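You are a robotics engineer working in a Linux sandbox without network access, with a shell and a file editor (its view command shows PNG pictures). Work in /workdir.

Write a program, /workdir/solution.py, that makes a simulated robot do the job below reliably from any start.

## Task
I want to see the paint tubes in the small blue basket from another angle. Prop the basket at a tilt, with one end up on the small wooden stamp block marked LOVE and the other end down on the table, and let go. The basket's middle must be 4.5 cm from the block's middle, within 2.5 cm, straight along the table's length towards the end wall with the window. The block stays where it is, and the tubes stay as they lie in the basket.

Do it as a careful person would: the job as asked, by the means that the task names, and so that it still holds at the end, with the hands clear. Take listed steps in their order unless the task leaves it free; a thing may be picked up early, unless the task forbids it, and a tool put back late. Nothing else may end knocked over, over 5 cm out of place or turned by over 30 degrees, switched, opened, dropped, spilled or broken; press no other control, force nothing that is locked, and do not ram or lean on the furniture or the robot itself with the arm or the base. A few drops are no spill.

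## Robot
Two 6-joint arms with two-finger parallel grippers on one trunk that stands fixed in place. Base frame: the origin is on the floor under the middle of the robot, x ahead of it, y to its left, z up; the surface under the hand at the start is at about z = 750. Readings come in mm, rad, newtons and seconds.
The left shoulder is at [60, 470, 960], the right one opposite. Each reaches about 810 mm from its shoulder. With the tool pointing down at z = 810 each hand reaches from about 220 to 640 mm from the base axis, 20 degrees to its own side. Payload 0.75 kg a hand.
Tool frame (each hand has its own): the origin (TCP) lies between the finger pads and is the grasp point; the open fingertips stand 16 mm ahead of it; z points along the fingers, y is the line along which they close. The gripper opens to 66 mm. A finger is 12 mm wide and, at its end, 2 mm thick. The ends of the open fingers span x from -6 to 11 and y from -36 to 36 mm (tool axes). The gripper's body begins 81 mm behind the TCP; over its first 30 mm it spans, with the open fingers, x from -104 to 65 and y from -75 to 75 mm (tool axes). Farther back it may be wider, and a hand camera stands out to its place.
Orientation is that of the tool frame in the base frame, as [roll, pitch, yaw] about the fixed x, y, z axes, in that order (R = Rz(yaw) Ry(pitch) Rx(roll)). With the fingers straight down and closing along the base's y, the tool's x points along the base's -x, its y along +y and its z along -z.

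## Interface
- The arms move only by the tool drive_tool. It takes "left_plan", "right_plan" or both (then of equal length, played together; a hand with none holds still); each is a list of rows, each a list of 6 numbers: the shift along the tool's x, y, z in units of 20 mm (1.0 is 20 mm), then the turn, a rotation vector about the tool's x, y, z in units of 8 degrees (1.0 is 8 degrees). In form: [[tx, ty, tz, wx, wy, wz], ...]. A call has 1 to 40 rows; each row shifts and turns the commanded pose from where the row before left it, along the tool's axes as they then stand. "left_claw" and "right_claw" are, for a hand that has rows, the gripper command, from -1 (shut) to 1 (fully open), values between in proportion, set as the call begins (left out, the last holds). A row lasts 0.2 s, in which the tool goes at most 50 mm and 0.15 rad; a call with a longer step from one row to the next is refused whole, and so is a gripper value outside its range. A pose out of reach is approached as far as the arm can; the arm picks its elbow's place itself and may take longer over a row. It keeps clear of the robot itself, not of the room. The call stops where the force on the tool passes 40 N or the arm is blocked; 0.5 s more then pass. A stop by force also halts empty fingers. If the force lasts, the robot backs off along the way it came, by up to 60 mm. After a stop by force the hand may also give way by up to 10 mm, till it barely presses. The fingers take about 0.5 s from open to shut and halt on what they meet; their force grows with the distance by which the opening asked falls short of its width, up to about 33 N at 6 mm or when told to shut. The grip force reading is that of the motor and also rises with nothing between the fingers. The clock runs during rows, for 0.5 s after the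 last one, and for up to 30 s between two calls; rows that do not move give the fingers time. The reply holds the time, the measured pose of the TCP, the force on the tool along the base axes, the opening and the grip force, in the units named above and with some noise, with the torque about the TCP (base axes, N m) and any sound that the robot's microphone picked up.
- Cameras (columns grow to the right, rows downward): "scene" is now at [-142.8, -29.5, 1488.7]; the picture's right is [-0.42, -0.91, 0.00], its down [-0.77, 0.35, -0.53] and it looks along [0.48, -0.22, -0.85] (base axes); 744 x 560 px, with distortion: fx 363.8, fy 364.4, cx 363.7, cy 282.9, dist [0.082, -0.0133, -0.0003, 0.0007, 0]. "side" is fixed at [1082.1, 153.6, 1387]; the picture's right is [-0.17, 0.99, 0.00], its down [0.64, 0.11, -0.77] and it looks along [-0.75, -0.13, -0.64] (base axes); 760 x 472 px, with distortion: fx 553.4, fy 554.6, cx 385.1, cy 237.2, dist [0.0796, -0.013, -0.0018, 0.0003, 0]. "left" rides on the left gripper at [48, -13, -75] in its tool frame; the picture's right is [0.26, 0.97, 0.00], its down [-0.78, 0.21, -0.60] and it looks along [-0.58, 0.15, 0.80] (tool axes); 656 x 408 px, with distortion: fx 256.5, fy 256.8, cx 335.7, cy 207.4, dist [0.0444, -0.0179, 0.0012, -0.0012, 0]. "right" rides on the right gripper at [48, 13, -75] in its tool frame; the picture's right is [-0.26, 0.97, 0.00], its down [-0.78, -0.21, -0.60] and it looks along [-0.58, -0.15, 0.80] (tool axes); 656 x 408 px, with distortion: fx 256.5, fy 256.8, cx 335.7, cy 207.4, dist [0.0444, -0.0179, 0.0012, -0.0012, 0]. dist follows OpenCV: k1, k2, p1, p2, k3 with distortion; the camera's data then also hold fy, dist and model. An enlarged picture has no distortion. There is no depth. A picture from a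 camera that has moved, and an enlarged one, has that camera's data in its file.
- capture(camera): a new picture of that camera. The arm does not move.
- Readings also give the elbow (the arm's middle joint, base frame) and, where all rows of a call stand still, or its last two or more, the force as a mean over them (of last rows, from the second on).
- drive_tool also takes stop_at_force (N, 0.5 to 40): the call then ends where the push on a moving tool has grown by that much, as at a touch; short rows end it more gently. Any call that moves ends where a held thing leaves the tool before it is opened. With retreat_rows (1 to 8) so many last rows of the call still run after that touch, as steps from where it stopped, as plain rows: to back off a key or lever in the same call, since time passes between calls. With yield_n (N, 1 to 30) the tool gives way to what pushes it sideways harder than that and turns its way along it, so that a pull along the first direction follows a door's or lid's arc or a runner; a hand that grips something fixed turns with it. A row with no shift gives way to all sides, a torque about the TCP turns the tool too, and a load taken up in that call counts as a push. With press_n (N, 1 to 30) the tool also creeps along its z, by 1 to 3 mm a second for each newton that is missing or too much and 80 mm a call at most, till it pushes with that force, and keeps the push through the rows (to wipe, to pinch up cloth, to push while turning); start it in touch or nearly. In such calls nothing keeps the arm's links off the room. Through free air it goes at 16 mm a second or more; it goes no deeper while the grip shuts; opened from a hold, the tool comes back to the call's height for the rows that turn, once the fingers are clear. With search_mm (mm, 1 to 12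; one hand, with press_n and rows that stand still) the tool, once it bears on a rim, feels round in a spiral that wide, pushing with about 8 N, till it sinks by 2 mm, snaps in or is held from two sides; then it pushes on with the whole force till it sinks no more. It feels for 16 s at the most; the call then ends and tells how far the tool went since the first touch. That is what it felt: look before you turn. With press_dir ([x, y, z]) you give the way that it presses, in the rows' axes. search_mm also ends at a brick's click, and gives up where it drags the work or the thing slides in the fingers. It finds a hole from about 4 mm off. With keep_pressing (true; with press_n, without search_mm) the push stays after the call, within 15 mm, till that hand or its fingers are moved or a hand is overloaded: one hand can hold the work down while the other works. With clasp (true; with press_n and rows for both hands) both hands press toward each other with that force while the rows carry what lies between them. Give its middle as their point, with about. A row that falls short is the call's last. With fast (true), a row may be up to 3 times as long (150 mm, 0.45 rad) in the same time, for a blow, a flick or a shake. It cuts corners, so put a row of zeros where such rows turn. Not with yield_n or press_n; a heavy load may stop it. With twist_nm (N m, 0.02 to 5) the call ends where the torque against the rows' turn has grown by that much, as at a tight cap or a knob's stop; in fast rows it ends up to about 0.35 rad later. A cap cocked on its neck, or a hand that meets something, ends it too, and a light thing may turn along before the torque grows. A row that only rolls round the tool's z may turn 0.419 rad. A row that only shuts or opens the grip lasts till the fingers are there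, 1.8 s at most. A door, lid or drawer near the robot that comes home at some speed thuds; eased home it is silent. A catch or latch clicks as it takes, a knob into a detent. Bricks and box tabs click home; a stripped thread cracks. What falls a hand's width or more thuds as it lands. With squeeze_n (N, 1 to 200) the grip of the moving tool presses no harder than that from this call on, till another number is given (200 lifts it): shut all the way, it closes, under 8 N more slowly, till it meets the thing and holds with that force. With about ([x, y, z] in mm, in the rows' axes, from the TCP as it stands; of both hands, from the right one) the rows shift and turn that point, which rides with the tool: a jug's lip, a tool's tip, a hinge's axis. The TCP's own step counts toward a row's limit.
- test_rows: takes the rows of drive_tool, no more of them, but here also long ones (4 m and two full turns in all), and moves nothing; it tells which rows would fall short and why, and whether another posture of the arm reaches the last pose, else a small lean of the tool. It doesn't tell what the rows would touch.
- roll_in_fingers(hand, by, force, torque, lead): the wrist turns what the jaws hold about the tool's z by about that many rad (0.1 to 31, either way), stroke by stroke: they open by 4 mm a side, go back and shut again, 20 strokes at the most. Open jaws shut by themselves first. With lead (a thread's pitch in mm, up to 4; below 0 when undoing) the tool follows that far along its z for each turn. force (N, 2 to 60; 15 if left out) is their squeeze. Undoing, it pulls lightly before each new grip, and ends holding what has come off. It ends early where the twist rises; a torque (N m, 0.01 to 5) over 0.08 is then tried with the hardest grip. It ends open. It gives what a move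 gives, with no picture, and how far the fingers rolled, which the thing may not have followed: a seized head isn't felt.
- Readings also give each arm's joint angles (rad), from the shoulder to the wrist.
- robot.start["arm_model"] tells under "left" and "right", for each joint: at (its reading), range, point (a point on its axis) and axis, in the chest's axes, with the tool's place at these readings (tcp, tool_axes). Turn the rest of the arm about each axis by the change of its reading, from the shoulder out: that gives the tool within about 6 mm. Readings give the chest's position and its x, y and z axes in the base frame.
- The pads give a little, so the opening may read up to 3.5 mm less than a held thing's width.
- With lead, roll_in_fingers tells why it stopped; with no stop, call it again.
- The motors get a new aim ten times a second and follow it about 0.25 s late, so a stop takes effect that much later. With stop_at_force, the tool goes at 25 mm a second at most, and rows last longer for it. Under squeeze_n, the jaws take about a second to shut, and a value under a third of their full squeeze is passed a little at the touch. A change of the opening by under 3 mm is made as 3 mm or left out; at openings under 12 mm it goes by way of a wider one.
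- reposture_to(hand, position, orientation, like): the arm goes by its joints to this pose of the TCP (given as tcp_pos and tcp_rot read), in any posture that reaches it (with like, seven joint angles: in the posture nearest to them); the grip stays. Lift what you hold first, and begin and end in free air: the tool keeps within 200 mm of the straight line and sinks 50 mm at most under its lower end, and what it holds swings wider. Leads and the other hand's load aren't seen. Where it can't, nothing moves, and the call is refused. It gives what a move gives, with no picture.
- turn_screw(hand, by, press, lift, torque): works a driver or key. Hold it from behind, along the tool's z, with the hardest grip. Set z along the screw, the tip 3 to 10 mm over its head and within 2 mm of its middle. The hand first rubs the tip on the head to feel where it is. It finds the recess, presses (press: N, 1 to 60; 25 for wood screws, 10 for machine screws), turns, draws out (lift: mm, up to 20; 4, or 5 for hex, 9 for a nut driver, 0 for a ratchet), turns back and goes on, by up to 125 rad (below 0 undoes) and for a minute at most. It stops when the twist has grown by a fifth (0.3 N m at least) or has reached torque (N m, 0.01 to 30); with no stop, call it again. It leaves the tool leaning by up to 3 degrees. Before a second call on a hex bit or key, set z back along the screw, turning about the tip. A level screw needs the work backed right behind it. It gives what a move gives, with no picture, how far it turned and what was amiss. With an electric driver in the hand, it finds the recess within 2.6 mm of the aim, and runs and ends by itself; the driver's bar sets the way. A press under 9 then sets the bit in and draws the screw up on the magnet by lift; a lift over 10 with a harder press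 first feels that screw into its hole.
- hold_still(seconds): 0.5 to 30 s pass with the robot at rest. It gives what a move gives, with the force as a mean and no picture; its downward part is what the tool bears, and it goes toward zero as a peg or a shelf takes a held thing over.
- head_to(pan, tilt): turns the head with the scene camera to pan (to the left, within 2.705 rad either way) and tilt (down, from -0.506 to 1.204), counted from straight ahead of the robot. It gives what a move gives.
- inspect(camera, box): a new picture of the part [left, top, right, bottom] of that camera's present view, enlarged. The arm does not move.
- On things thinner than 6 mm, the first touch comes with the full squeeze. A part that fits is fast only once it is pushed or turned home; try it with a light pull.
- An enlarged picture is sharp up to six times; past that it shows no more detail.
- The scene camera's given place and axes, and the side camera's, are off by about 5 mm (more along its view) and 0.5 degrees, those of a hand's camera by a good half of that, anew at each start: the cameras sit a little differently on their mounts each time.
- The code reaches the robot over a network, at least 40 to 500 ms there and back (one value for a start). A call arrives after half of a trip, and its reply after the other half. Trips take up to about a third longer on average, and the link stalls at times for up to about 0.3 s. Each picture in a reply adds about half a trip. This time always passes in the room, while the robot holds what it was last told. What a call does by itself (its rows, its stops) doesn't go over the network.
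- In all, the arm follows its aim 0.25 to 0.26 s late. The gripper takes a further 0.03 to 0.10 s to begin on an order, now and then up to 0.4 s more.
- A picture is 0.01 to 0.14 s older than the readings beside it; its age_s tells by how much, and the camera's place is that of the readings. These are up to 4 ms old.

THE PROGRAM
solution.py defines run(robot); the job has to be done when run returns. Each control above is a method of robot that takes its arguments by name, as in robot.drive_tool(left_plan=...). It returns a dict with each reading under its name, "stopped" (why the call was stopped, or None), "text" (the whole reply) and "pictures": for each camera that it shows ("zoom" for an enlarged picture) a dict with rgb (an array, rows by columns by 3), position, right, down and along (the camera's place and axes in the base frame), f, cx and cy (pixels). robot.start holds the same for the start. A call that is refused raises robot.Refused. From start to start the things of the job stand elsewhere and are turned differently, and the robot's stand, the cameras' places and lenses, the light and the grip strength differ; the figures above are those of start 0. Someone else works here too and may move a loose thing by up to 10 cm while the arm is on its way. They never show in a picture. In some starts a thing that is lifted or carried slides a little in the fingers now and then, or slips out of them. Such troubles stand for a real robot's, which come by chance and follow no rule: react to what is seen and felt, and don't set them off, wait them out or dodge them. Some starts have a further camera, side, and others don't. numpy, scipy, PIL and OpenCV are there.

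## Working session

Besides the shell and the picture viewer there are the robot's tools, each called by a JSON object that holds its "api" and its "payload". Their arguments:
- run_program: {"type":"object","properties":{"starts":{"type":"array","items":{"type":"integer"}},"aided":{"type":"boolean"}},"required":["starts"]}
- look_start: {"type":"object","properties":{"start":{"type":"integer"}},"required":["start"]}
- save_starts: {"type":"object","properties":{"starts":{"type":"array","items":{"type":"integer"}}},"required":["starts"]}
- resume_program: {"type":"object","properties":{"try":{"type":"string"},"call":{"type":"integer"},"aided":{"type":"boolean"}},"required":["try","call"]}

Start 0 reads:
clock: 0.0
left_tcp_pos: [362.1, 209.8, 1058.7]
left_tcp_rot: [3.133, -0.01, 3.14]
left_force: [-0.3, -0.2, 0.2]
left_moment: [-0.01, -0.01, 0.01]
left_finger_gap: 65.9
left_grasp_force: 0.0
left_joint angles: [0.712, 0.143, 0.0, 1.393, 0.0, 1.618, 0.709]
left_elbow: [136.9, 404.3, 1248.0]
right_tcp_pos: [388.0, -155.0, 978.8]
right_tcp_rot: [-3.135, -0.009, -3.138]
right_force: [-0.1, 0.5, -0.1]
right_moment: [0.02, -0.05, 0.0]
right_finger_gap: 65.9
right_grasp_force: 0.0
right_joint angles: [0.764, 0.354, 0.0, 1.358, 0.002, 1.442, 0.761]
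right_elbow: [175.9, -358.8, 1220.9]
chest position: [0.0, -0.1, 959.8]
chest axes: [[1.0, 0.0004, 0.0], [-0.0004, 1.0, 0.0], [0.0, 0.0, 1.0]]
head pan, tilt: [-0.429, 1.016]
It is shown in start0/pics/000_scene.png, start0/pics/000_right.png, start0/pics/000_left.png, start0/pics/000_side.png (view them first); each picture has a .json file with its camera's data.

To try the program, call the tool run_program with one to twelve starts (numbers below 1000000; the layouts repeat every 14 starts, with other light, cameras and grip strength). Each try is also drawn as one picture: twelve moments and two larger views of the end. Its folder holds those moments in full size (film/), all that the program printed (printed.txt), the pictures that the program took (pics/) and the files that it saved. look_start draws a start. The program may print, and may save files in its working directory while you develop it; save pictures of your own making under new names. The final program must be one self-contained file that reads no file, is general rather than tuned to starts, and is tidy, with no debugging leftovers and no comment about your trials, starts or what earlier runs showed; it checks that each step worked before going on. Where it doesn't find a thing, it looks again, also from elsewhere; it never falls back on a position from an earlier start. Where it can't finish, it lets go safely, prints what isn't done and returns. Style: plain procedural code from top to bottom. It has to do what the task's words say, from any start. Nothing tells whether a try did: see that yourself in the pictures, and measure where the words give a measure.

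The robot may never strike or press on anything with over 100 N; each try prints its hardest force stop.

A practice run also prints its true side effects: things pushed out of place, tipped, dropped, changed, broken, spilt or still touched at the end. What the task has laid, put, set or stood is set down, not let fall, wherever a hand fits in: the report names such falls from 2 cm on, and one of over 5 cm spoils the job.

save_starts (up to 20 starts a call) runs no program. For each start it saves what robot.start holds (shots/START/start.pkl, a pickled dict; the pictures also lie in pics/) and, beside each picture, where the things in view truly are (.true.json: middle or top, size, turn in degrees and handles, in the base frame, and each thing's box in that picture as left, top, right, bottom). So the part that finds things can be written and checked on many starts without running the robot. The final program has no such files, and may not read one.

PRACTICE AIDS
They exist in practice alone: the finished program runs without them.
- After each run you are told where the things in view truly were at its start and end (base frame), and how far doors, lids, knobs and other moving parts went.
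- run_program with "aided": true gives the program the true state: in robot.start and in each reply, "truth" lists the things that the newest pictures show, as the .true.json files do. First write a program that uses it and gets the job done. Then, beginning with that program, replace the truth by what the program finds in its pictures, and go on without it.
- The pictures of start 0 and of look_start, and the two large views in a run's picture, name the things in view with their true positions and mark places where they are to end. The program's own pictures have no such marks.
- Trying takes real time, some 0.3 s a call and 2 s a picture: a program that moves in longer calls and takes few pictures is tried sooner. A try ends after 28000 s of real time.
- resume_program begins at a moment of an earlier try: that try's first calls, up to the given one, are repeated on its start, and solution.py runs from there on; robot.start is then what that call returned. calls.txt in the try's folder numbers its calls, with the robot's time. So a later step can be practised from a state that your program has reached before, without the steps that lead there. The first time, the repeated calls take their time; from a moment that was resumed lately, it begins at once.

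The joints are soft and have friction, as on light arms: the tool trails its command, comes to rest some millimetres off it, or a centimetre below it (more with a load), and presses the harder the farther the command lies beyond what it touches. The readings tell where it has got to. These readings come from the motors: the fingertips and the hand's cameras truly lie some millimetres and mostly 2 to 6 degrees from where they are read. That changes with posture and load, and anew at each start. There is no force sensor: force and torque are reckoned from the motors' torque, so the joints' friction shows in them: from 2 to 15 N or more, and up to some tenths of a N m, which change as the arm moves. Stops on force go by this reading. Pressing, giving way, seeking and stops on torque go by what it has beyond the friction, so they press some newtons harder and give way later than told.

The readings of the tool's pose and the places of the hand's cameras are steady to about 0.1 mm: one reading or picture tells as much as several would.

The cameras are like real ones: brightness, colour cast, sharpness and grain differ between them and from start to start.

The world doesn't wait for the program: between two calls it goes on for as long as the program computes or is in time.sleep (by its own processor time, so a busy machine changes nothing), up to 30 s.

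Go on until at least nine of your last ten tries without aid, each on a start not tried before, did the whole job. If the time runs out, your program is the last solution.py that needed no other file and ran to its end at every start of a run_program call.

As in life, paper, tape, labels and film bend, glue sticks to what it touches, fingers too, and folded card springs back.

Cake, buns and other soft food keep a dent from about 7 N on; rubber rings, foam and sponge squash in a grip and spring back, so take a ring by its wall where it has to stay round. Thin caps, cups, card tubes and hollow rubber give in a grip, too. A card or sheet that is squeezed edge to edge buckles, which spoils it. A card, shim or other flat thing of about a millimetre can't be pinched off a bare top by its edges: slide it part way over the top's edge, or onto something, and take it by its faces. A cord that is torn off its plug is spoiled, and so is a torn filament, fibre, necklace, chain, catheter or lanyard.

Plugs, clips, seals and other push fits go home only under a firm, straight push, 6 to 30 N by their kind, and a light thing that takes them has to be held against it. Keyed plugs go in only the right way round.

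```bash
cd /workdir; ls -laR . | head -50; for f in start0/pics/*.json; do echo $f; cat $f; echo; done; nproc; python3 -c "import numpy, scipy, cv2, PIL; print(numpy.__version__, scipy.__version__, cv2.__version__, PIL.__version__)"
```

```text
.:
total 16
drwxr-xr-x  4 agent agent 4096 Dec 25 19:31 .
drwxr-xr-x 22 root  root  4096 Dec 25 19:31 ..
drwxr-xr-x  2 agent agent 4096 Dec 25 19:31 pics
drwxr-xr-x  3 agent agent 4096 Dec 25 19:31 start0

./pics:
total 8
drwxr-xr-x 2 agent agent 4096 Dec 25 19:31 .
drwxr-xr-x 4 agent agent 4096 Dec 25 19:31 ..

./start0:
total 12
drwxr-xr-x 3 agent agent 4096 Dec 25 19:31 .
drwxr-xr-x 4 agent agent 4096 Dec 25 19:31 ..
drwxr-xr-x 2 agent agent 4096 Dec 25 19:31 pics

./start0/pics:
total 1856
drwxr-xr-x 2 agent agent   4096 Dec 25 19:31 .
drwxr-xr-x 3 agent agent   4096 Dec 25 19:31 ..
-rw-r--r-- 1 agent agent    274 Jan  1  1970 000_left.json
-rw-r--r-- 1 agent agent 367863 Jan  1  1970 000_left.png
-rw-r--r-- 1 agent agent    278 Jan  1  1970 000_right.json
-rw-r--r-- 1 agent agent 397412 Jan  1  1970 000_right.png
-rw-r--r-- 1 agent agent    276 Jan  1  1970 000_scene.json
-rw-r--r-- 1 agent agent 522822 Jan  1  1970 000_scene.png
-rw-r--r-- 1 agent agent    275 Jan  1  1970 000_side.json
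-rw-r--r-- 1 agent agent 580486 Jan  1  1970 000_side.png
start0/pics/000_left.json
{"position": [314.5, 196.8, 1133.9], "right": [-0.2546, 0.967, 0.0105], "down": [0.7816, 0.1993, 0.5912], "along": [0.5696, 0.1587, -0.8065], "f": 256.5, "cx": 335.7, "cy": 207.4, "fy": 256.8, "dist": [0.0444, -0.0179, 0.0012, -0.0012, 0], "model": "radial", "age_s": 0.046}
start0/pics/000_right.json
{"position": [339.7, -142.2, 1054.1], "right": [0.2537, 0.9673, -0.0096], "down": [0.7811, -0.1989, 0.5919], "along": [0.5706, -0.1577, -0.8059], "f": 256.5, "cx": 335.7, "cy": 207.4, "fy": 256.8, "dist": [0.0444, -0.0179, 0.0012, -0.0012, 0], "model": "radial", "age_s": 0.049}
start0/pics/000_scene.json
{"position": [-142.8, -29.5, 1488.7], "right": [-0.4156, -0.9096, 0.0], "down": [-0.7728, 0.3531, -0.5274], "along": [0.4797, -0.2192, -0.8496], "f": 363.8, "cx": 363.7, "cy": 282.9, "fy": 364.4, "dist": [0.082, -0.0133, -0.0003, 0.0007, 0], "model": "radial", "age_s": 0.032}
start0/pics/000_side.json
{"position": [1082.1, 153.6, 1387.0], "right": [-0.1655, 0.9862, 0.0], "down": [0.6351, 0.1066, -0.7651], "along": [-0.7545, -0.1266, -0.6439], "f": 553.4, "cx": 385.1, "cy": 237.2, "fy": 554.6, "dist": [0.0796, -0.013, -0.0018, 0.0003, 0], "model": "radial", "age_s": 0.035}
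2
2.3.5 1.16.1 4.12.0 12.3.0
```

View /workdir/start0/pics/000_scene.png

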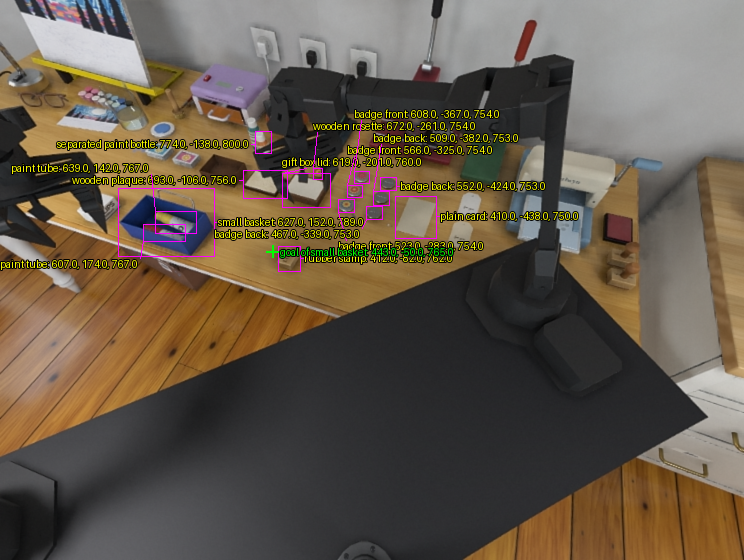

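View /workdir/start0/pics/000_right.png

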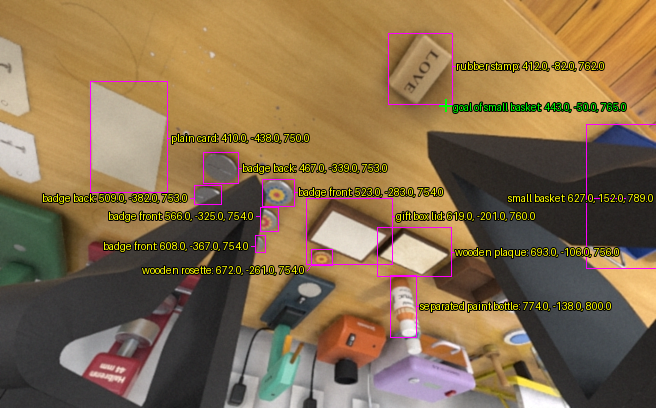

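View /workdir/start0/pics/000_left.png

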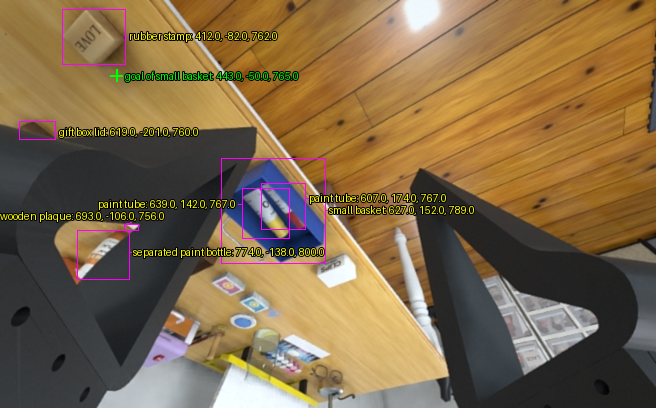

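View /workdir/start0/pics/000_side.png

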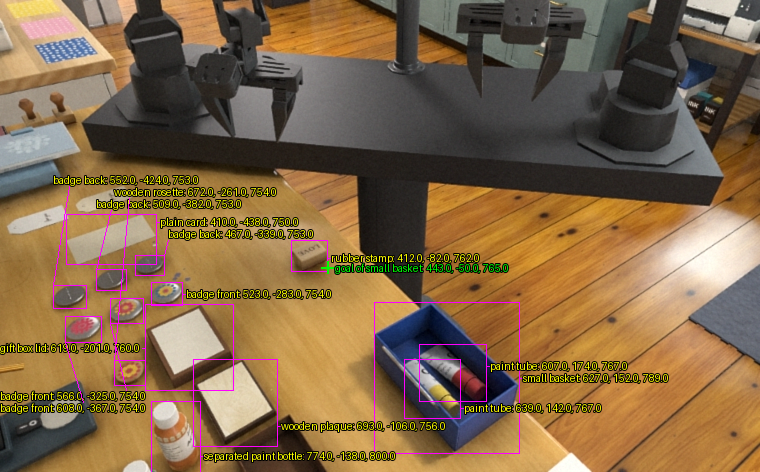

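{"api": "save_starts", "payload": {"starts": [0,1,2,3,4,5,6,7,8,9,10,11,12,13,14,15,16,17,18,19]}}

```text
shots/0: start.pkl, pics/000_scene.true.json, pics/000_right.true.json, pics/000_left.true.json, pics/000_side.true.json
shots/1: start.pkl, pics/000_scene.true.json, pics/000_right.true.json, pics/000_left.true.json, pics/000_side.true.json
shots/2: start.pkl, pics/000_scene.true.json, pics/000_right.true.json, pics/000_left.true.json, pics/000_side.true.json
shots/3: start.pkl, pics/000_scene.true.json, pics/000_right.true.json, pics/000_left.true.json, pics/000_side.true.json
shots/4: start.pkl, pics/000_scene.true.json, pics/000_right.true.json, pics/000_left.true.json, pics/000_side.true.json
shots/5: start.pkl, pics/000_scene.true.json, pics/000_right.true.json, pics/000_left.true.json, pics/000_side.true.json
shots/6: start.pkl, pics/000_scene.true.json, pics/000_right.true.json, pics/000_left.true.json, pics/000_side.true.json
shots/7: start.pkl, pics/000_scene.true.json, pics/000_right.true.json, pics/000_left.true.json, pics/000_side.true.json
shots/8: start.pkl, pics/000_scene.true.json, pics/000_right.true.json, pics/000_left.true.json, pics/000_side.true.json
shots/9: start.pkl, pics/000_scene.true.json, pics/000_right.true.json, pics/000_left.true.json, pics/000_side.true.json
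shots/10: start.pkl, pics/000_scene.true.json, pics/000_right.true.json, pics/000_left.true.json, pics/000_side.true.json
shots/11: start.pkl, pics/000_scene.true.json, pics/000_right.true.json, pics/000_left.true.json, pics/000_side.true.json
shots/12: start.pkl, pics/000_scene.true.json, pics/000_right.true.json, pics/000_left.true.json, pics/000_side.true.json
shots/13: start.pkl, pics/000_scene.true.json, pics/000_right.true.json, pics/000_left.true.json, pics/000_side.true.json
shots/14: start.pkl, pics/000_scene.true.json, pics/000_right.true.json, pics/000_left.true.json, pics/000_side.true.json
shots/15: start.pkl, pics/000_scene.true.json, pics/000_right.true.json, pics/000_left.true.json, pics/000_side.true.json
shots/16: start.pkl, pics/000_scene.true.json, pics/000_right.true.json, pics/000_left.true.json, pics/000_side.true.json
shots/17: start.pkl, pics/000_scene.true.json, pics/000_right.true.json, pics/000_left.true.json, pics/000_side.true.json
shots/18: start.pkl, pics/000_scene.true.json, pics/000_right.true.json, pics/000_left.true.json, pics/000_side.true.json
shots/19: start.pkl, pics/000_scene.true.json, pics/000_right.true.json, pics/000_left.true.json, pics/000_side.true.json
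```

```bash
cd /workdir; ls -R shots/0 shots/3; cat shots/0/pics/000_scene.true.json; echo; python3 -c "
import pickle
s=pickle.load(open('shots/0/start.pkl','rb'))
for k,v in s.items():
    if k=='pictures':
        for c,p in v.items(): print(c,{a:(b if a!='rgb' else b.shape) for a,b in p.items()})
    else: print(k,repr(v))
"
```

```text
shots/0:
pics
start.pkl

shots/0/pics:
000_left.json
000_left.png
000_left.true.json
000_right.json
000_right.png
000_right.true.json
000_scene.json
000_scene.png
000_scene.true.json
000_side.json
000_side.png
000_side.true.json

shots/3:
pics
start.pkl

shots/3/pics:
000_left.json
000_left.png
000_left.true.json
000_right.json
000_right.png
000_right.true.json
000_scene.json
000_scene.png
000_scene.true.json
000_side.json
000_side.png
000_side.true.json
{"time_s": 0.0, "things": [{"name": "small basket", "centre": [627.0, 152.0, 789.0], "size": [115.0, 170.0, 78.0], "yaw": -45.0, "tilt": 0, "foot_top_z": [750.0, 828.0], "box": [118, 188, 214, 256]}, {"name": "craft table", "top": [467.0, -325.0, 750.0], "size": [560.0, 1240.0], "yaw": -45.0}, {"name": "rubber stamp", "centre": [412.0, -82.0, 762.0], "size": [50.0, 36.0, 24.0], "yaw": -45.0, "tilt": 0, "foot_top_z": [750.0, 774.0], "box": [278, 246, 300, 271]}, {"name": "badge front", "centre": [523.0, -283.0, 754.0], "size": [45.0, 45.0, 8.0], "yaw": -135.0, "tilt": 0, "foot_top_z": [750.0, 758.0], "box": [338, 199, 354, 212]}, {"name": "badge back", "centre": [467.0, -339.0, 753.0], "size": [43.0, 42.0, 7.0], "yaw": -135.0, "tilt": 0, "foot_top_z": [750.0, 757.0], "box": [366, 206, 382, 219]}, {"name": "gift box lid", "centre": [619.0, -201.0, 760.0], "size": [107.0, 82.0, 20.0], "yaw": -135.0, "tilt": 0, "foot_top_z": [750.0, 770.0], "box": [282, 173, 330, 207]}, {"name": "badge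 front", "centre": [566.0, -325.0, 754.0], "size": [45.0, 45.0, 8.0], "yaw": -135.0, "tilt": 0, "foot_top_z": [750.0, 758.0], "box": [347, 185, 362, 197]}, {"name": "badge back", "centre": [509.0, -382.0, 753.0], "size": [43.0, 42.0, 7.0], "yaw": -135.0, "tilt": 0, "foot_top_z": [750.0, 757.0], "box": [373, 191, 389, 205]}, {"name": "plain card", "centre": [410.0, -438.0, 750.0], "size": [76.0, 127.0, 1.0], "yaw": -135.0, "tilt": 0, "foot_top_z": [750.0, 751.0], "box": [395, 196, 436, 238]}, {"name": "wooden rosette", "centre": [672.0, -261.0, 754.0], "size": [36.0, 35.0, 8.0], "yaw": -135.0, "tilt": 0, "foot_top_z": [750.0, 758.0], "box": [313, 168, 322, 179]}, {"name": "wooden plaque", "centre": [693.0, -106.0, 756.0], "size": [100.0, 70.0, 12.0], "yaw": -135.0, "tilt": 0, "foot_top_z": [750.0, 762.0], "box": [243, 170, 287, 198]}, {"name": "badge front", "centre": [608.0, -367.0, 754.0], "size": [45.0, 45.0, 8.0], "yaw": -135.0, "tilt": 0, "foot_top_z": [750.0, 758.0], "box": [354, 171, 369, 183]}, {"name": "badge back", "centre": [552.0, -424.0, 753.0], "size": [43.0, 42.0, 7.0], "yaw": -135.0, "tilt": 0, "foot_top_z": [750.0, 757.0], "box": [380, 177, 396, 190]}, {"name": "paint tube", "centre": [607.0, 174.0, 767.0], "size": [38.0, 104.0, 27.0], "yaw": -45.0, "tilt": 0, "foot_top_z": [753.0, 780.0], "box": [143, 224, 185, 241]}, {"name": "paint tube", "centre": [639.0, 142.0, 767.0], "size": [38.0, 104.0, 27.0], "yaw": -45.0, "tilt": 0, "foot_top_z": [753.0, 780.0], "box": [155, 211, 196, 233]}, {"name": "separated paint bottle", "centre": [774.0, -138.0, 800.0], "size": [34.0, 34.0, 100.0], "yaw": -135.0, "tilt": 0, "foot_top_z": [750.0, 850.0], "box": [255, 131, 271, 153]}]}
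stopped None
text 'clock: 0.0\nleft_tcp_pos: [362.1, 209.8, 1058.7]\nleft_tcp_rot: [3.133, -0.01, 3.14]\nleft_force: [-0.3, -0.2, 0.2]\nleft_moment: [-0.01, -0.01, 0.01]\nleft_finger_gap: 65.9\nleft_grasp_force: 0.0\nleft_joint angles: [0.712, 0.143, 0.0, 1.393, 0.0, 1.618, 0.709]\nleft_elbow: [136.9, 404.3, 1248.0]\nright_tcp_pos: [388.0, -155.0, 978.8]\nright_tcp_rot: [-3.135, -0.009, -3.138]\nright_force: [-0.1, 0.5, -0.1]\nright_moment: [0.02, -0.05, 0.0]\nright_finger_gap: 65.9\nright_grasp_force: 0.0\nright_joint angles: [0.764, 0.354, 0.0, 1.358, 0.002, 1.442, 0.761]\nright_elbow: [175.9, -358.8, 1220.9]\nchest position: [0.0, -0.1, 959.8]\nchest axes: [[1.0, 0.0004, 0.0], [-0.0004, 1.0, 0.0], [0.0, 0.0, 1.0]]\nhead pan, tilt: [-0.429, 1.016]'
clock 0.0
left_tcp_pos [362.1, 209.8, 1058.7]
left_tcp_rot [3.133, -0.01, 3.14]
left_force [-0.3, -0.2, 0.2]
left_moment [-0.01, -0.01, 0.01]
left_finger_gap 65.9
left_grasp_force 0.0
left_joint angles [0.712, 0.143, 0.0, 1.393, 0.0, 1.618, 0.709]
left_elbow [136.9, 404.3, 1248.0]
right_tcp_pos [388.0, -155.0, 978.8]
right_tcp_rot [-3.135, -0.009, -3.138]
right_force [-0.1, 0.5, -0.1]
right_moment [0.02, -0.05, 0.0]
right_finger_gap 65.9
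right_grasp_force 0.0
right_joint angles [0.764, 0.354, 0.0, 1.358, 0.002, 1.442, 0.761]
right_elbow [175.9, -358.8, 1220.9]
chest position [0.0, -0.1, 959.8]
chest axes [[1.0, 0.0004, 0.0], [-0.0004, 1.0, 0.0], [0.0, 0.0, 1.0]]
head pan, tilt [-0.429, 1.016]
scene {'position': array([-142.8,  -29.5, 1488.7]), 'right': array([-0.4156, -0.9096,  0.    ]), 'down': array([-0.7728,  0.3531, -0.5274]), 'along': array([ 0.4797, -0.2192, -0.8496]), 'f': 363.8, 'cx': 363.7, 'cy': 282.9, 'fy': 364.4, 'dist': array([ 0.082 , -0.0133, -0.0003,  0.0007,  0.    ]), 'model': 'radial', 'age_s': 0.032, 'rgb': (560, 744, 3)}
right {'position': array([ 339.7, -142.2, 1054.1]), 'right': array([ 0.2537,  0.9673, -0.0096]), 'down': array([ 0.7811, -0.1989,  0.5919]), 'along': array([ 0.5706, -0.1577, -0.8059]), 'f': 256.5, 'cx': 335.7, 'cy': 207.4, 'fy': 256.8, 'dist': array([ 0.0444, -0.0179,  0.0012, -0.0012,  0.    ]), 'model': 'radial', 'age_s': 0.049, 'rgb': (408, 656, 3)}
left {'position': array([ 314.5,  196.8, 1133.9]), 'right': array([-0.2546,  0.967 ,  0.0105]), 'down': array([0.7816, 0.1993, 0.5912]), 'along': array([ 0.5696,  0.1587, -0.8065]), 'f': 256.5, 'cx': 335.7, 'cy': 207.4, 'fy': 256.8, 'dist': array([ 0.0444, -0.0179,  0.0012, -0.0012,  0.    ]), 'model': 'radial', 'age_s': 0.046, 'rgb': (408, 656, 3)}
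side {'position': array([1082.1,  153.6, 1387. ]), 'right': array([-0.1655,  0.9862,  0.    ]), 'down': array([ 0.6351,  0.1066, -0.7651]), 'along': array([-0.7545, -0.1266, -0.6439]), 'f': 553.4, 'cx': 385.1, 'cy': 237.2, 'fy': 554.6, 'dist': array([ 0.0796, -0.013 , -0.0018,  0.0003,  0.    ]), 'model': 'radial', 'age_s': 0.035, 'rgb': (472, 760, 3)}
arm_model {'left': {'at': [0.71175, 0.14364, 0.0, 1.39365, -0.00017, 1.61879, 0.7093], 'range': [[-3.05433, 3.05433], [-1.81514, 1.22173], [0.0, 0.0], [0.03491, 3.10669], [-3.05433, 3.05433], [-1.8326, 2.19911], [-3.05433, 3.05433]], 'point': [[60.0, 470.0, -48.0], [60.0, 470.0, 0.0], [60.0, 470.0, 0.0], [137.1, 403.5, 288.4], [288.5, 272.9, 295.1], [364.2, 207.6, 298.5], [363.1, 208.6, 193.7]], 'axis': [[0.0, 0.0, -1.0], [0.6531, 0.7572, 0.0], [0.0, 0.0, 0.0], [0.6531, 0.7572, 0.0], [-0.7568, 0.6528, -0.0336], [0.6531, 0.7572, 0.0002], [0.0107, -0.0095, 0.9999]], 'slides': [False, False, False, False, False, False, False], 'tcp': [362.1, 209.5, 98.7], 'tool_axes': [[-1.0, 0.0015, 0.0099], [0.0016, 1.0, 0.0095], [-0.0099, 0.0095, -0.9999]]}, 'right': {'at': [0.7648, 0.35483, 0.0, 1.35717, 0.00175, 1.44147, 0.76131], 'range': [[-3.05433, 3.05433], [-1.81514, 1.22173], [0.0, 0.0], [0.03491, 3.10669], [-3.05433, 3.05433], [-1.8326, 2.19911], [-3.05433, 3.05433]], 'point': [[60.0, -470.0, -48.1], [60.0, -470.0, 0.0], [60.0, -470.0, 0.0], [175.5, -359.2, 260.6], [318.4, -222.1, 232.5], [389.8, -153.5, 218.4], [388.8, -154.3, 113.7]], 'axis': [[0.0, 0.0, 1.0], [-0.6923, 0.7216, 0.0], [0.0, 0.0, 0.0], [-0.6923, 0.7216, 0.0], [0.7144, 0.6855, -0.1407], [-0.6922, 0.7217, 0.0017], [-0.0098, -0.007, -0.9999]], 'slides': [False, False, False, False, False, False, False], 'tcp': [387.9, -154.9, 18.7], 'tool_axes': [[-1.0, -0.0023, 0.009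], [-0.0024, 1.0, -0.0069], [-0.009, -0.007, -0.9999]]}}
```

```bash
cd /workdir; cat > summ.py <<'E'
import pickle, json, glob,sys,os
import numpy as np
for i in sorted(int(x) for x in os.listdir('shots')):
    s=pickle.load(open(f'shots/{i}/start.pkl','rb'))
    th={}
    for f in glob.glob(f'shots/{i}/pics/*.true.json'):
        for t in json.load(open(f))['things']:
            th[(t['name'],tuple(t.get('centre',t.get('top'))))]=t
    print(i,list(s['pictures']),s['head pan, tilt'],s['left_tcp_pos'],s['right_tcp_pos'], s['chest position'])
    for k,t in th.items():
        if k[0] in('small basket','rubber stamp','craft table','paint tube') or 'table' in k[0]:
            print('    ',k,t['size'],t['yaw'])
    print('    others',[(k[0],k[1][:2]) for k in th if k[0] not in('small basket','rubber stamp','craft table','paint tube')])
E
python3 summ.py | grep -v others
```

```text
0 ['scene', 'right', 'left', 'side'] [-0.429, 1.016] [362.1, 209.8, 1058.7] [388.0, -155.0, 978.8] [0.0, -0.1, 959.8]
     ('small basket', (627.0, 152.0, 789.0)) [115.0, 170.0, 78.0] -45.0
     ('craft table', (467.0, -325.0, 750.0)) [560.0, 1240.0] -45.0
     ('rubber stamp', (412.0, -82.0, 762.0)) [50.0, 36.0, 24.0] -45.0
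     ('paint tube', (607.0, 174.0, 767.0)) [38.0, 104.0, 27.0] -45.0
     ('paint tube', (639.0, 142.0, 767.0)) [38.0, 104.0, 27.0] -45.0
1 ['scene', 'right', 'left', 'side'] [-0.569, 0.986] [383.5, 165.7, 978.2] [272.3, -100.6, 1080.4] [0.2, 0.0, 960.0]
     ('small basket', (562.0, 63.0, 789.0)) [115.0, 170.0, 78.0] -45.0
     ('craft table', (538.0, -325.0, 750.0)) [560.0, 1240.0] -45.0
     ('paint tube', (542.0, 85.0, 767.0)) [38.0, 104.0, 27.0] -45.0
     ('paint tube', (574.0, 53.0, 767.0)) [38.0, 104.0, 27.0] -45.0
     ('rubber stamp', (442.0, -126.0, 762.0)) [50.0, 36.0, 24.0] -45.0
2 ['scene', 'right', 'left', 'side'] [-0.49, 0.876] [311.6, 734.3, 1076.0] [271.1, -101.8, 1080.0] [-0.1, 0.0, 960.2]
     ('small basket', (597.0, 136.0, 789.0)) [115.0, 170.0, 78.0] -45.0
     ('craft table', (467.0, -325.0, 750.0)) [560.0, 1240.0] -45.0
     ('rubber stamp', (412.0, -107.0, 762.0)) [50.0, 36.0, 24.0] -45.0
3 ['scene', 'right', 'left', 'side'] [-0.442, 0.929] [372.7, 188.9, 1009.9] [327.6, -134.2, 1034.5] [0.0, -0.0, 960.0]
     ('small basket', (597.0, 49.0, 789.0)) [115.0, 170.0, 78.0] -45.0
     ('craft table', (537.0, -325.0, 750.0)) [560.0, 1240.0] -45.0
     ('rubber stamp', (470.0, -121.0, 762.0)) [50.0, 36.0, 24.0] -45.0
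     ('paint tube', (576.0, 71.0, 767.0)) [38.0, 104.0, 27.0] -45.0
     ('paint tube', (609.0, 39.0, 767.0)) [38.0, 104.0, 27.0] -45.0
4 ['scene', 'right', 'left', 'side'] [-0.595, 0.967] [310.5, 170.4, 1060.7] [316.2, -159.6, 1076.3] [-0.1, -0.1, 960.3]
     ('small basket', (637.0, 87.0, 789.0)) [115.0, 170.0, 78.0] -45.0
     ('craft table', (467.0, -396.0, 750.0)) [560.0, 1240.0] -45.0
     ('rubber stamp', (487.0, -126.0, 762.0)) [50.0, 36.0, 24.0] -45.0
     ('paint tube', (617.0, 109.0, 767.0)) [38.0, 104.0, 27.0] -45.0
5 ['scene', 'right', 'left', 'side'] [-0.45, 0.93] [307.1, 738.4, 1074.9] [327.2, -134.9, 1026.8] [-0.0, -0.1, 960.1]
     ('small basket', (601.0, 162.0, 789.0)) [115.0, 170.0, 78.0] -45.0
     ('craft table', (467.0, -325.0, 750.0)) [560.0, 1240.0] -45.0
     ('rubber stamp', (435.0, -115.0, 762.0)) [50.0, 36.0, 24.0] -45.0
6 ['scene', 'right', 'left', 'side'] [-0.391, 1.145] [353.3, 222.3, 1011.3] [338.6, -102.1, 1012.6] [-0.1, -0.1, 960.0]
     ('small basket', (611.0, 175.0, 789.0)) [115.0, 170.0, 78.0] -45.0
     ('craft table', (467.0, -325.0, 750.0)) [560.0, 1240.0] -45.0
     ('rubber stamp', (455.0, -118.0, 762.0)) [50.0, 36.0, 24.0] -45.0
     ('paint tube', (590.0, 197.0, 767.0)) [38.0, 104.0, 27.0] -45.0
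     ('paint tube', (623.0, 165.0, 767.0)) [38.0, 104.0, 27.0] -45.0
7 ['scene', 'right', 'left', 'side'] [-0.613, 1.136] [328.9, 130.0, 1005.0] [358.5, -214.8, 1063.9] [0.0, 0.1, 960.0]
     ('small basket', (591.0, 35.0, 789.0)) [115.0, 170.0, 78.0] -45.0
     ('craft table', (467.0, -325.0, 750.0)) [560.0, 1240.0] -45.0
     ('rubber stamp', (455.0, -120.0, 762.0)) [50.0, 36.0, 24.0] -45.0
     ('paint tube', (571.0, 57.0, 767.0)) [38.0, 104.0, 27.0] -45.0
     ('paint tube', (603.0, 25.0, 767.0)) [38.0, 104.0, 27.0] -45.0
8 ['scene', 'right', 'left', 'side'] [-0.415, 0.97] [401.2, 248.7, 1010.5] [345.4, -76.6, 1002.4] [-0.2, 0.1, 960.1]
     ('small basket', (682.0, 173.0, 789.0)) [115.0, 170.0, 78.0] -45.0
     ('craft table', (467.0, -325.0, 750.0)) [560.0, 1240.0] -45.0
     ('rubber stamp', (485.0, -95.0, 762.0)) [50.0, 36.0, 24.0] -45.0
     ('paint tube', (661.0, 195.0, 767.0)) [38.0, 104.0, 27.0] -45.0
     ('paint tube', (694.0, 162.0, 767.0)) [38.0, 104.0, 27.0] -45.0
9 ['scene', 'right', 'left', 'side'] [-0.466, 1.087] [318.7, 726.2, 1056.2] [333.7, -118.3, 978.6] [0.1, -0.1, 960.0]
     ('small basket', (619.0, 125.0, 789.0)) [115.0, 170.0, 78.0] -45.0
     ('craft table', (467.0, -325.0, 750.0)) [560.0, 1240.0] -45.0
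     ('rubber stamp', (467.0, -126.0, 762.0)) [50.0, 36.0, 24.0] -45.0
     ('paint tube', (598.0, 147.0, 767.0)) [38.0, 104.0, 27.0] -45.0
     ('paint tube', (631.0, 115.0, 767.0)) [38.0, 104.0, 27.0] -45.0
10 ['scene', 'right', 'left', 'side'] [-0.555, 1.1] [375.0, 184.6, 1006.3] [367.1, -200.0, 1044.5] [0.0, -0.0, 960.0]
     ('small basket', (575.0, 105.0, 789.0)) [115.0, 170.0, 78.0] -45.0
     ('craft table', (467.0, -325.0, 750.0)) [560.0, 1240.0] -45.0
     ('rubber stamp', (455.0, -145.0, 762.0)) [50.0, 36.0, 24.0] -45.0
     ('paint tube', (554.0, 127.0, 767.0)) [38.0, 104.0, 27.0] -45.0
     ('paint tube', (587.0, 95.0, 767.0)) [38.0, 104.0, 27.0] -45.0
11 ['scene', 'right', 'left', 'side'] [-0.543, 1.129] [271.1, 102.9, 1089.3] [316.9, -158.3, 1039.2] [0.1, -0.2, 959.9]
     ('small basket', (536.0, 62.0, 789.0)) [115.0, 170.0, 78.0] -45.0
     ('craft table', (431.0, -361.0, 750.0)) [560.0, 1240.0] -45.0
     ('rubber stamp', (454.0, -148.0, 762.0)) [50.0, 36.0, 24.0] -45.0
     ('paint tube', (515.0, 84.0, 767.0)) [38.0, 104.0, 27.0] -45.0
     ('paint tube', (548.0, 52.0, 767.0)) [38.0, 104.0, 27.0] -45.0
12 ['scene', 'right', 'left', 'side'] [-0.422, 1.169] [311.0, 735.5, 1088.0] [333.2, -118.4, 1001.8] [-0.1, 0.0, 960.0]
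     ('small basket', (607.0, 130.0, 789.0)) [115.0, 170.0, 78.0] -45.0
     ('craft table', (467.0, -325.0, 750.0)) [560.0, 1240.0] -45.0
     ('rubber stamp', (495.0, -92.0, 762.0)) [50.0, 36.0, 24.0] -45.0
     ('paint tube', (586.0, 152.0, 767.0)) [38.0, 104.0, 27.0] -45.0
     ('paint tube', (619.0, 119.0, 767.0)) [38.0, 104.0, 27.0] -45.0
13 ['scene', 'right', 'left', 'side'] [-0.55, 1.007] [321.7, 147.7, 1025.6] [331.8, -122.9, 1030.9] [-0.1, 0.1, 959.8]
     ('small basket', (592.0, 85.0, 789.0)) [115.0, 170.0, 78.0] -45.0
     ('craft table', (431.0, -361.0, 750.0)) [560.0, 1240.0] -45.0
     ('rubber stamp', (451.0, -86.0, 762.0)) [50.0, 36.0, 24.0] -45.0
     ('paint tube', (571.0, 107.0, 767.0)) [38.0, 104.0, 27.0] -45.0
     ('paint tube', (604.0, 75.0, 767.0)) [38.0, 104.0, 27.0] -45.0
14 ['scene', 'right', 'left', 'side'] [-0.496, 0.897] [300.4, 742.2, 1008.8] [346.0, -73.9, 1029.0] [0.2, -0.1, 960.2]
     ('small basket', (627.0, 152.0, 789.0)) [115.0, 170.0, 78.0] -45.0
     ('craft table', (467.0, -325.0, 750.0)) [560.0, 1240.0] -45.0
     ('rubber stamp', (412.0, -82.0, 762.0)) [50.0, 36.0, 24.0] -45.0
15 ['scene', 'right', 'left', 'side'] [-0.428, 1.189] [339.2, 100.6, 1008.5] [259.8, -129.8, 1093.5] [0.2, -0.1, 960.0]
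     ('small basket', (562.0, 63.0, 789.0)) [115.0, 170.0, 78.0] -45.0
     ('craft table', (537.0, -325.0, 750.0)) [560.0, 1240.0] -45.0
     ('paint tube', (542.0, 85.0, 767.0)) [38.0, 104.0, 27.0] -45.0
     ('paint tube', (574.0, 52.0, 767.0)) [38.0, 104.0, 27.0] -45.0
     ('rubber stamp', (442.0, -127.0, 762.0)) [50.0, 36.0, 24.0] -45.0
16 ['scene', 'right', 'left', 'side'] [-0.365, 1.033] [311.5, 734.3, 1070.9] [325.5, -138.7, 1043.1] [-0.0, -0.2, 959.9]
     ('small basket', (597.0, 136.0, 789.0)) [115.0, 170.0, 78.0] -45.0
     ('craft table', (467.0, -325.0, 750.0)) [560.0, 1240.0] -45.0
     ('rubber stamp', (412.0, -107.0, 762.0)) [50.0, 36.0, 24.0] -45.0
17 ['scene', 'right', 'left', 'side'] [-0.534, 0.962] [335.6, 112.0, 978.0] [271.7, -100.7, 1072.3] [0.1, -0.1, 960.1]
     ('small basket', (597.0, 50.0, 789.0)) [115.0, 170.0, 78.0] -45.0
     ('craft table', (538.0, -325.0, 750.0)) [560.0, 1240.0] -45.0
     ('paint tube', (576.0, 72.0, 767.0)) [38.0, 104.0, 27.0] -45.0
     ('rubber stamp', (470.0, -121.0, 762.0)) [50.0, 36.0, 24.0] -45.0
     ('paint tube', (609.0, 39.0, 767.0)) [38.0, 104.0, 27.0] -45.0
18 ['scene', 'right', 'left', 'side'] [-0.606, 0.757] [314.3, 163.2, 1071.9] [335.6, -111.8, 978.4] [-0.0, -0.0, 960.1]
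     ('small basket', (637.0, 87.0, 789.0)) [115.0, 170.0, 78.0] -45.0
     ('craft table', (467.0, -396.0, 750.0)) [560.0, 1240.0] -45.0
     ('rubber stamp', (487.0, -126.0, 762.0)) [50.0, 36.0, 24.0] -45.0
     ('paint tube', (617.0, 109.0, 767.0)) [38.0, 104.0, 27.0] -45.0
     ('paint tube', (649.0, 77.0, 767.0)) [38.0, 104.0, 27.0] -45.0
19 ['scene', 'right', 'left', 'side'] [-0.419, 1.03] [365.3, 203.6, 1027.7] [391.2, -145.7, 977.9] [-0.2, -0.0, 960.0]
     ('small basket', (600.0, 162.0, 789.0)) [115.0, 170.0, 78.0] -45.0
     ('craft table', (467.0, -325.0, 750.0)) [560.0, 1240.0] -45.0
     ('rubber stamp', (435.0, -115.0, 762.0)) [50.0, 36.0, 24.0] -45.0
     ('paint tube', (580.0, 184.0, 767.0)) [38.0, 104.0, 27.0] -45.0
     ('paint tube', (612.0, 152.0, 767.0)) [38.0, 104.0, 27.0] -45.0
```

```bash
cd /workdir; python3 -c "
from PIL import Image, ImageDraw
for n,rng in enumerate([range(0,6),range(6,12),range(12,18)]):
    W=Image.new('RGB',(760*3,600*2))
    for k,i in enumerate(rng):
        im=Image.open(f'shots/{i}/pics/000_scene.png'); print(i,im.size)
        ImageDraw.Draw(im).text((10,10),str(i),fill=(255,0,0))
        W.paste(im,((k%3)*760,(k//3)*600))
    W.save(f'pics/m{n}.png')
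"
```

```text
0 (744, 560)
1 (744, 560)
2 (744, 560)
3 (744, 560)
4 (744, 560)
5 (744, 560)
6 (744, 560)
7 (744, 560)
8 (744, 560)
9 (744, 560)
10 (744, 560)
11 (744, 560)
12 (744, 560)
13 (744, 560)
14 (744, 560)
15 (744, 560)
16 (744, 560)
17 (744, 560)
```

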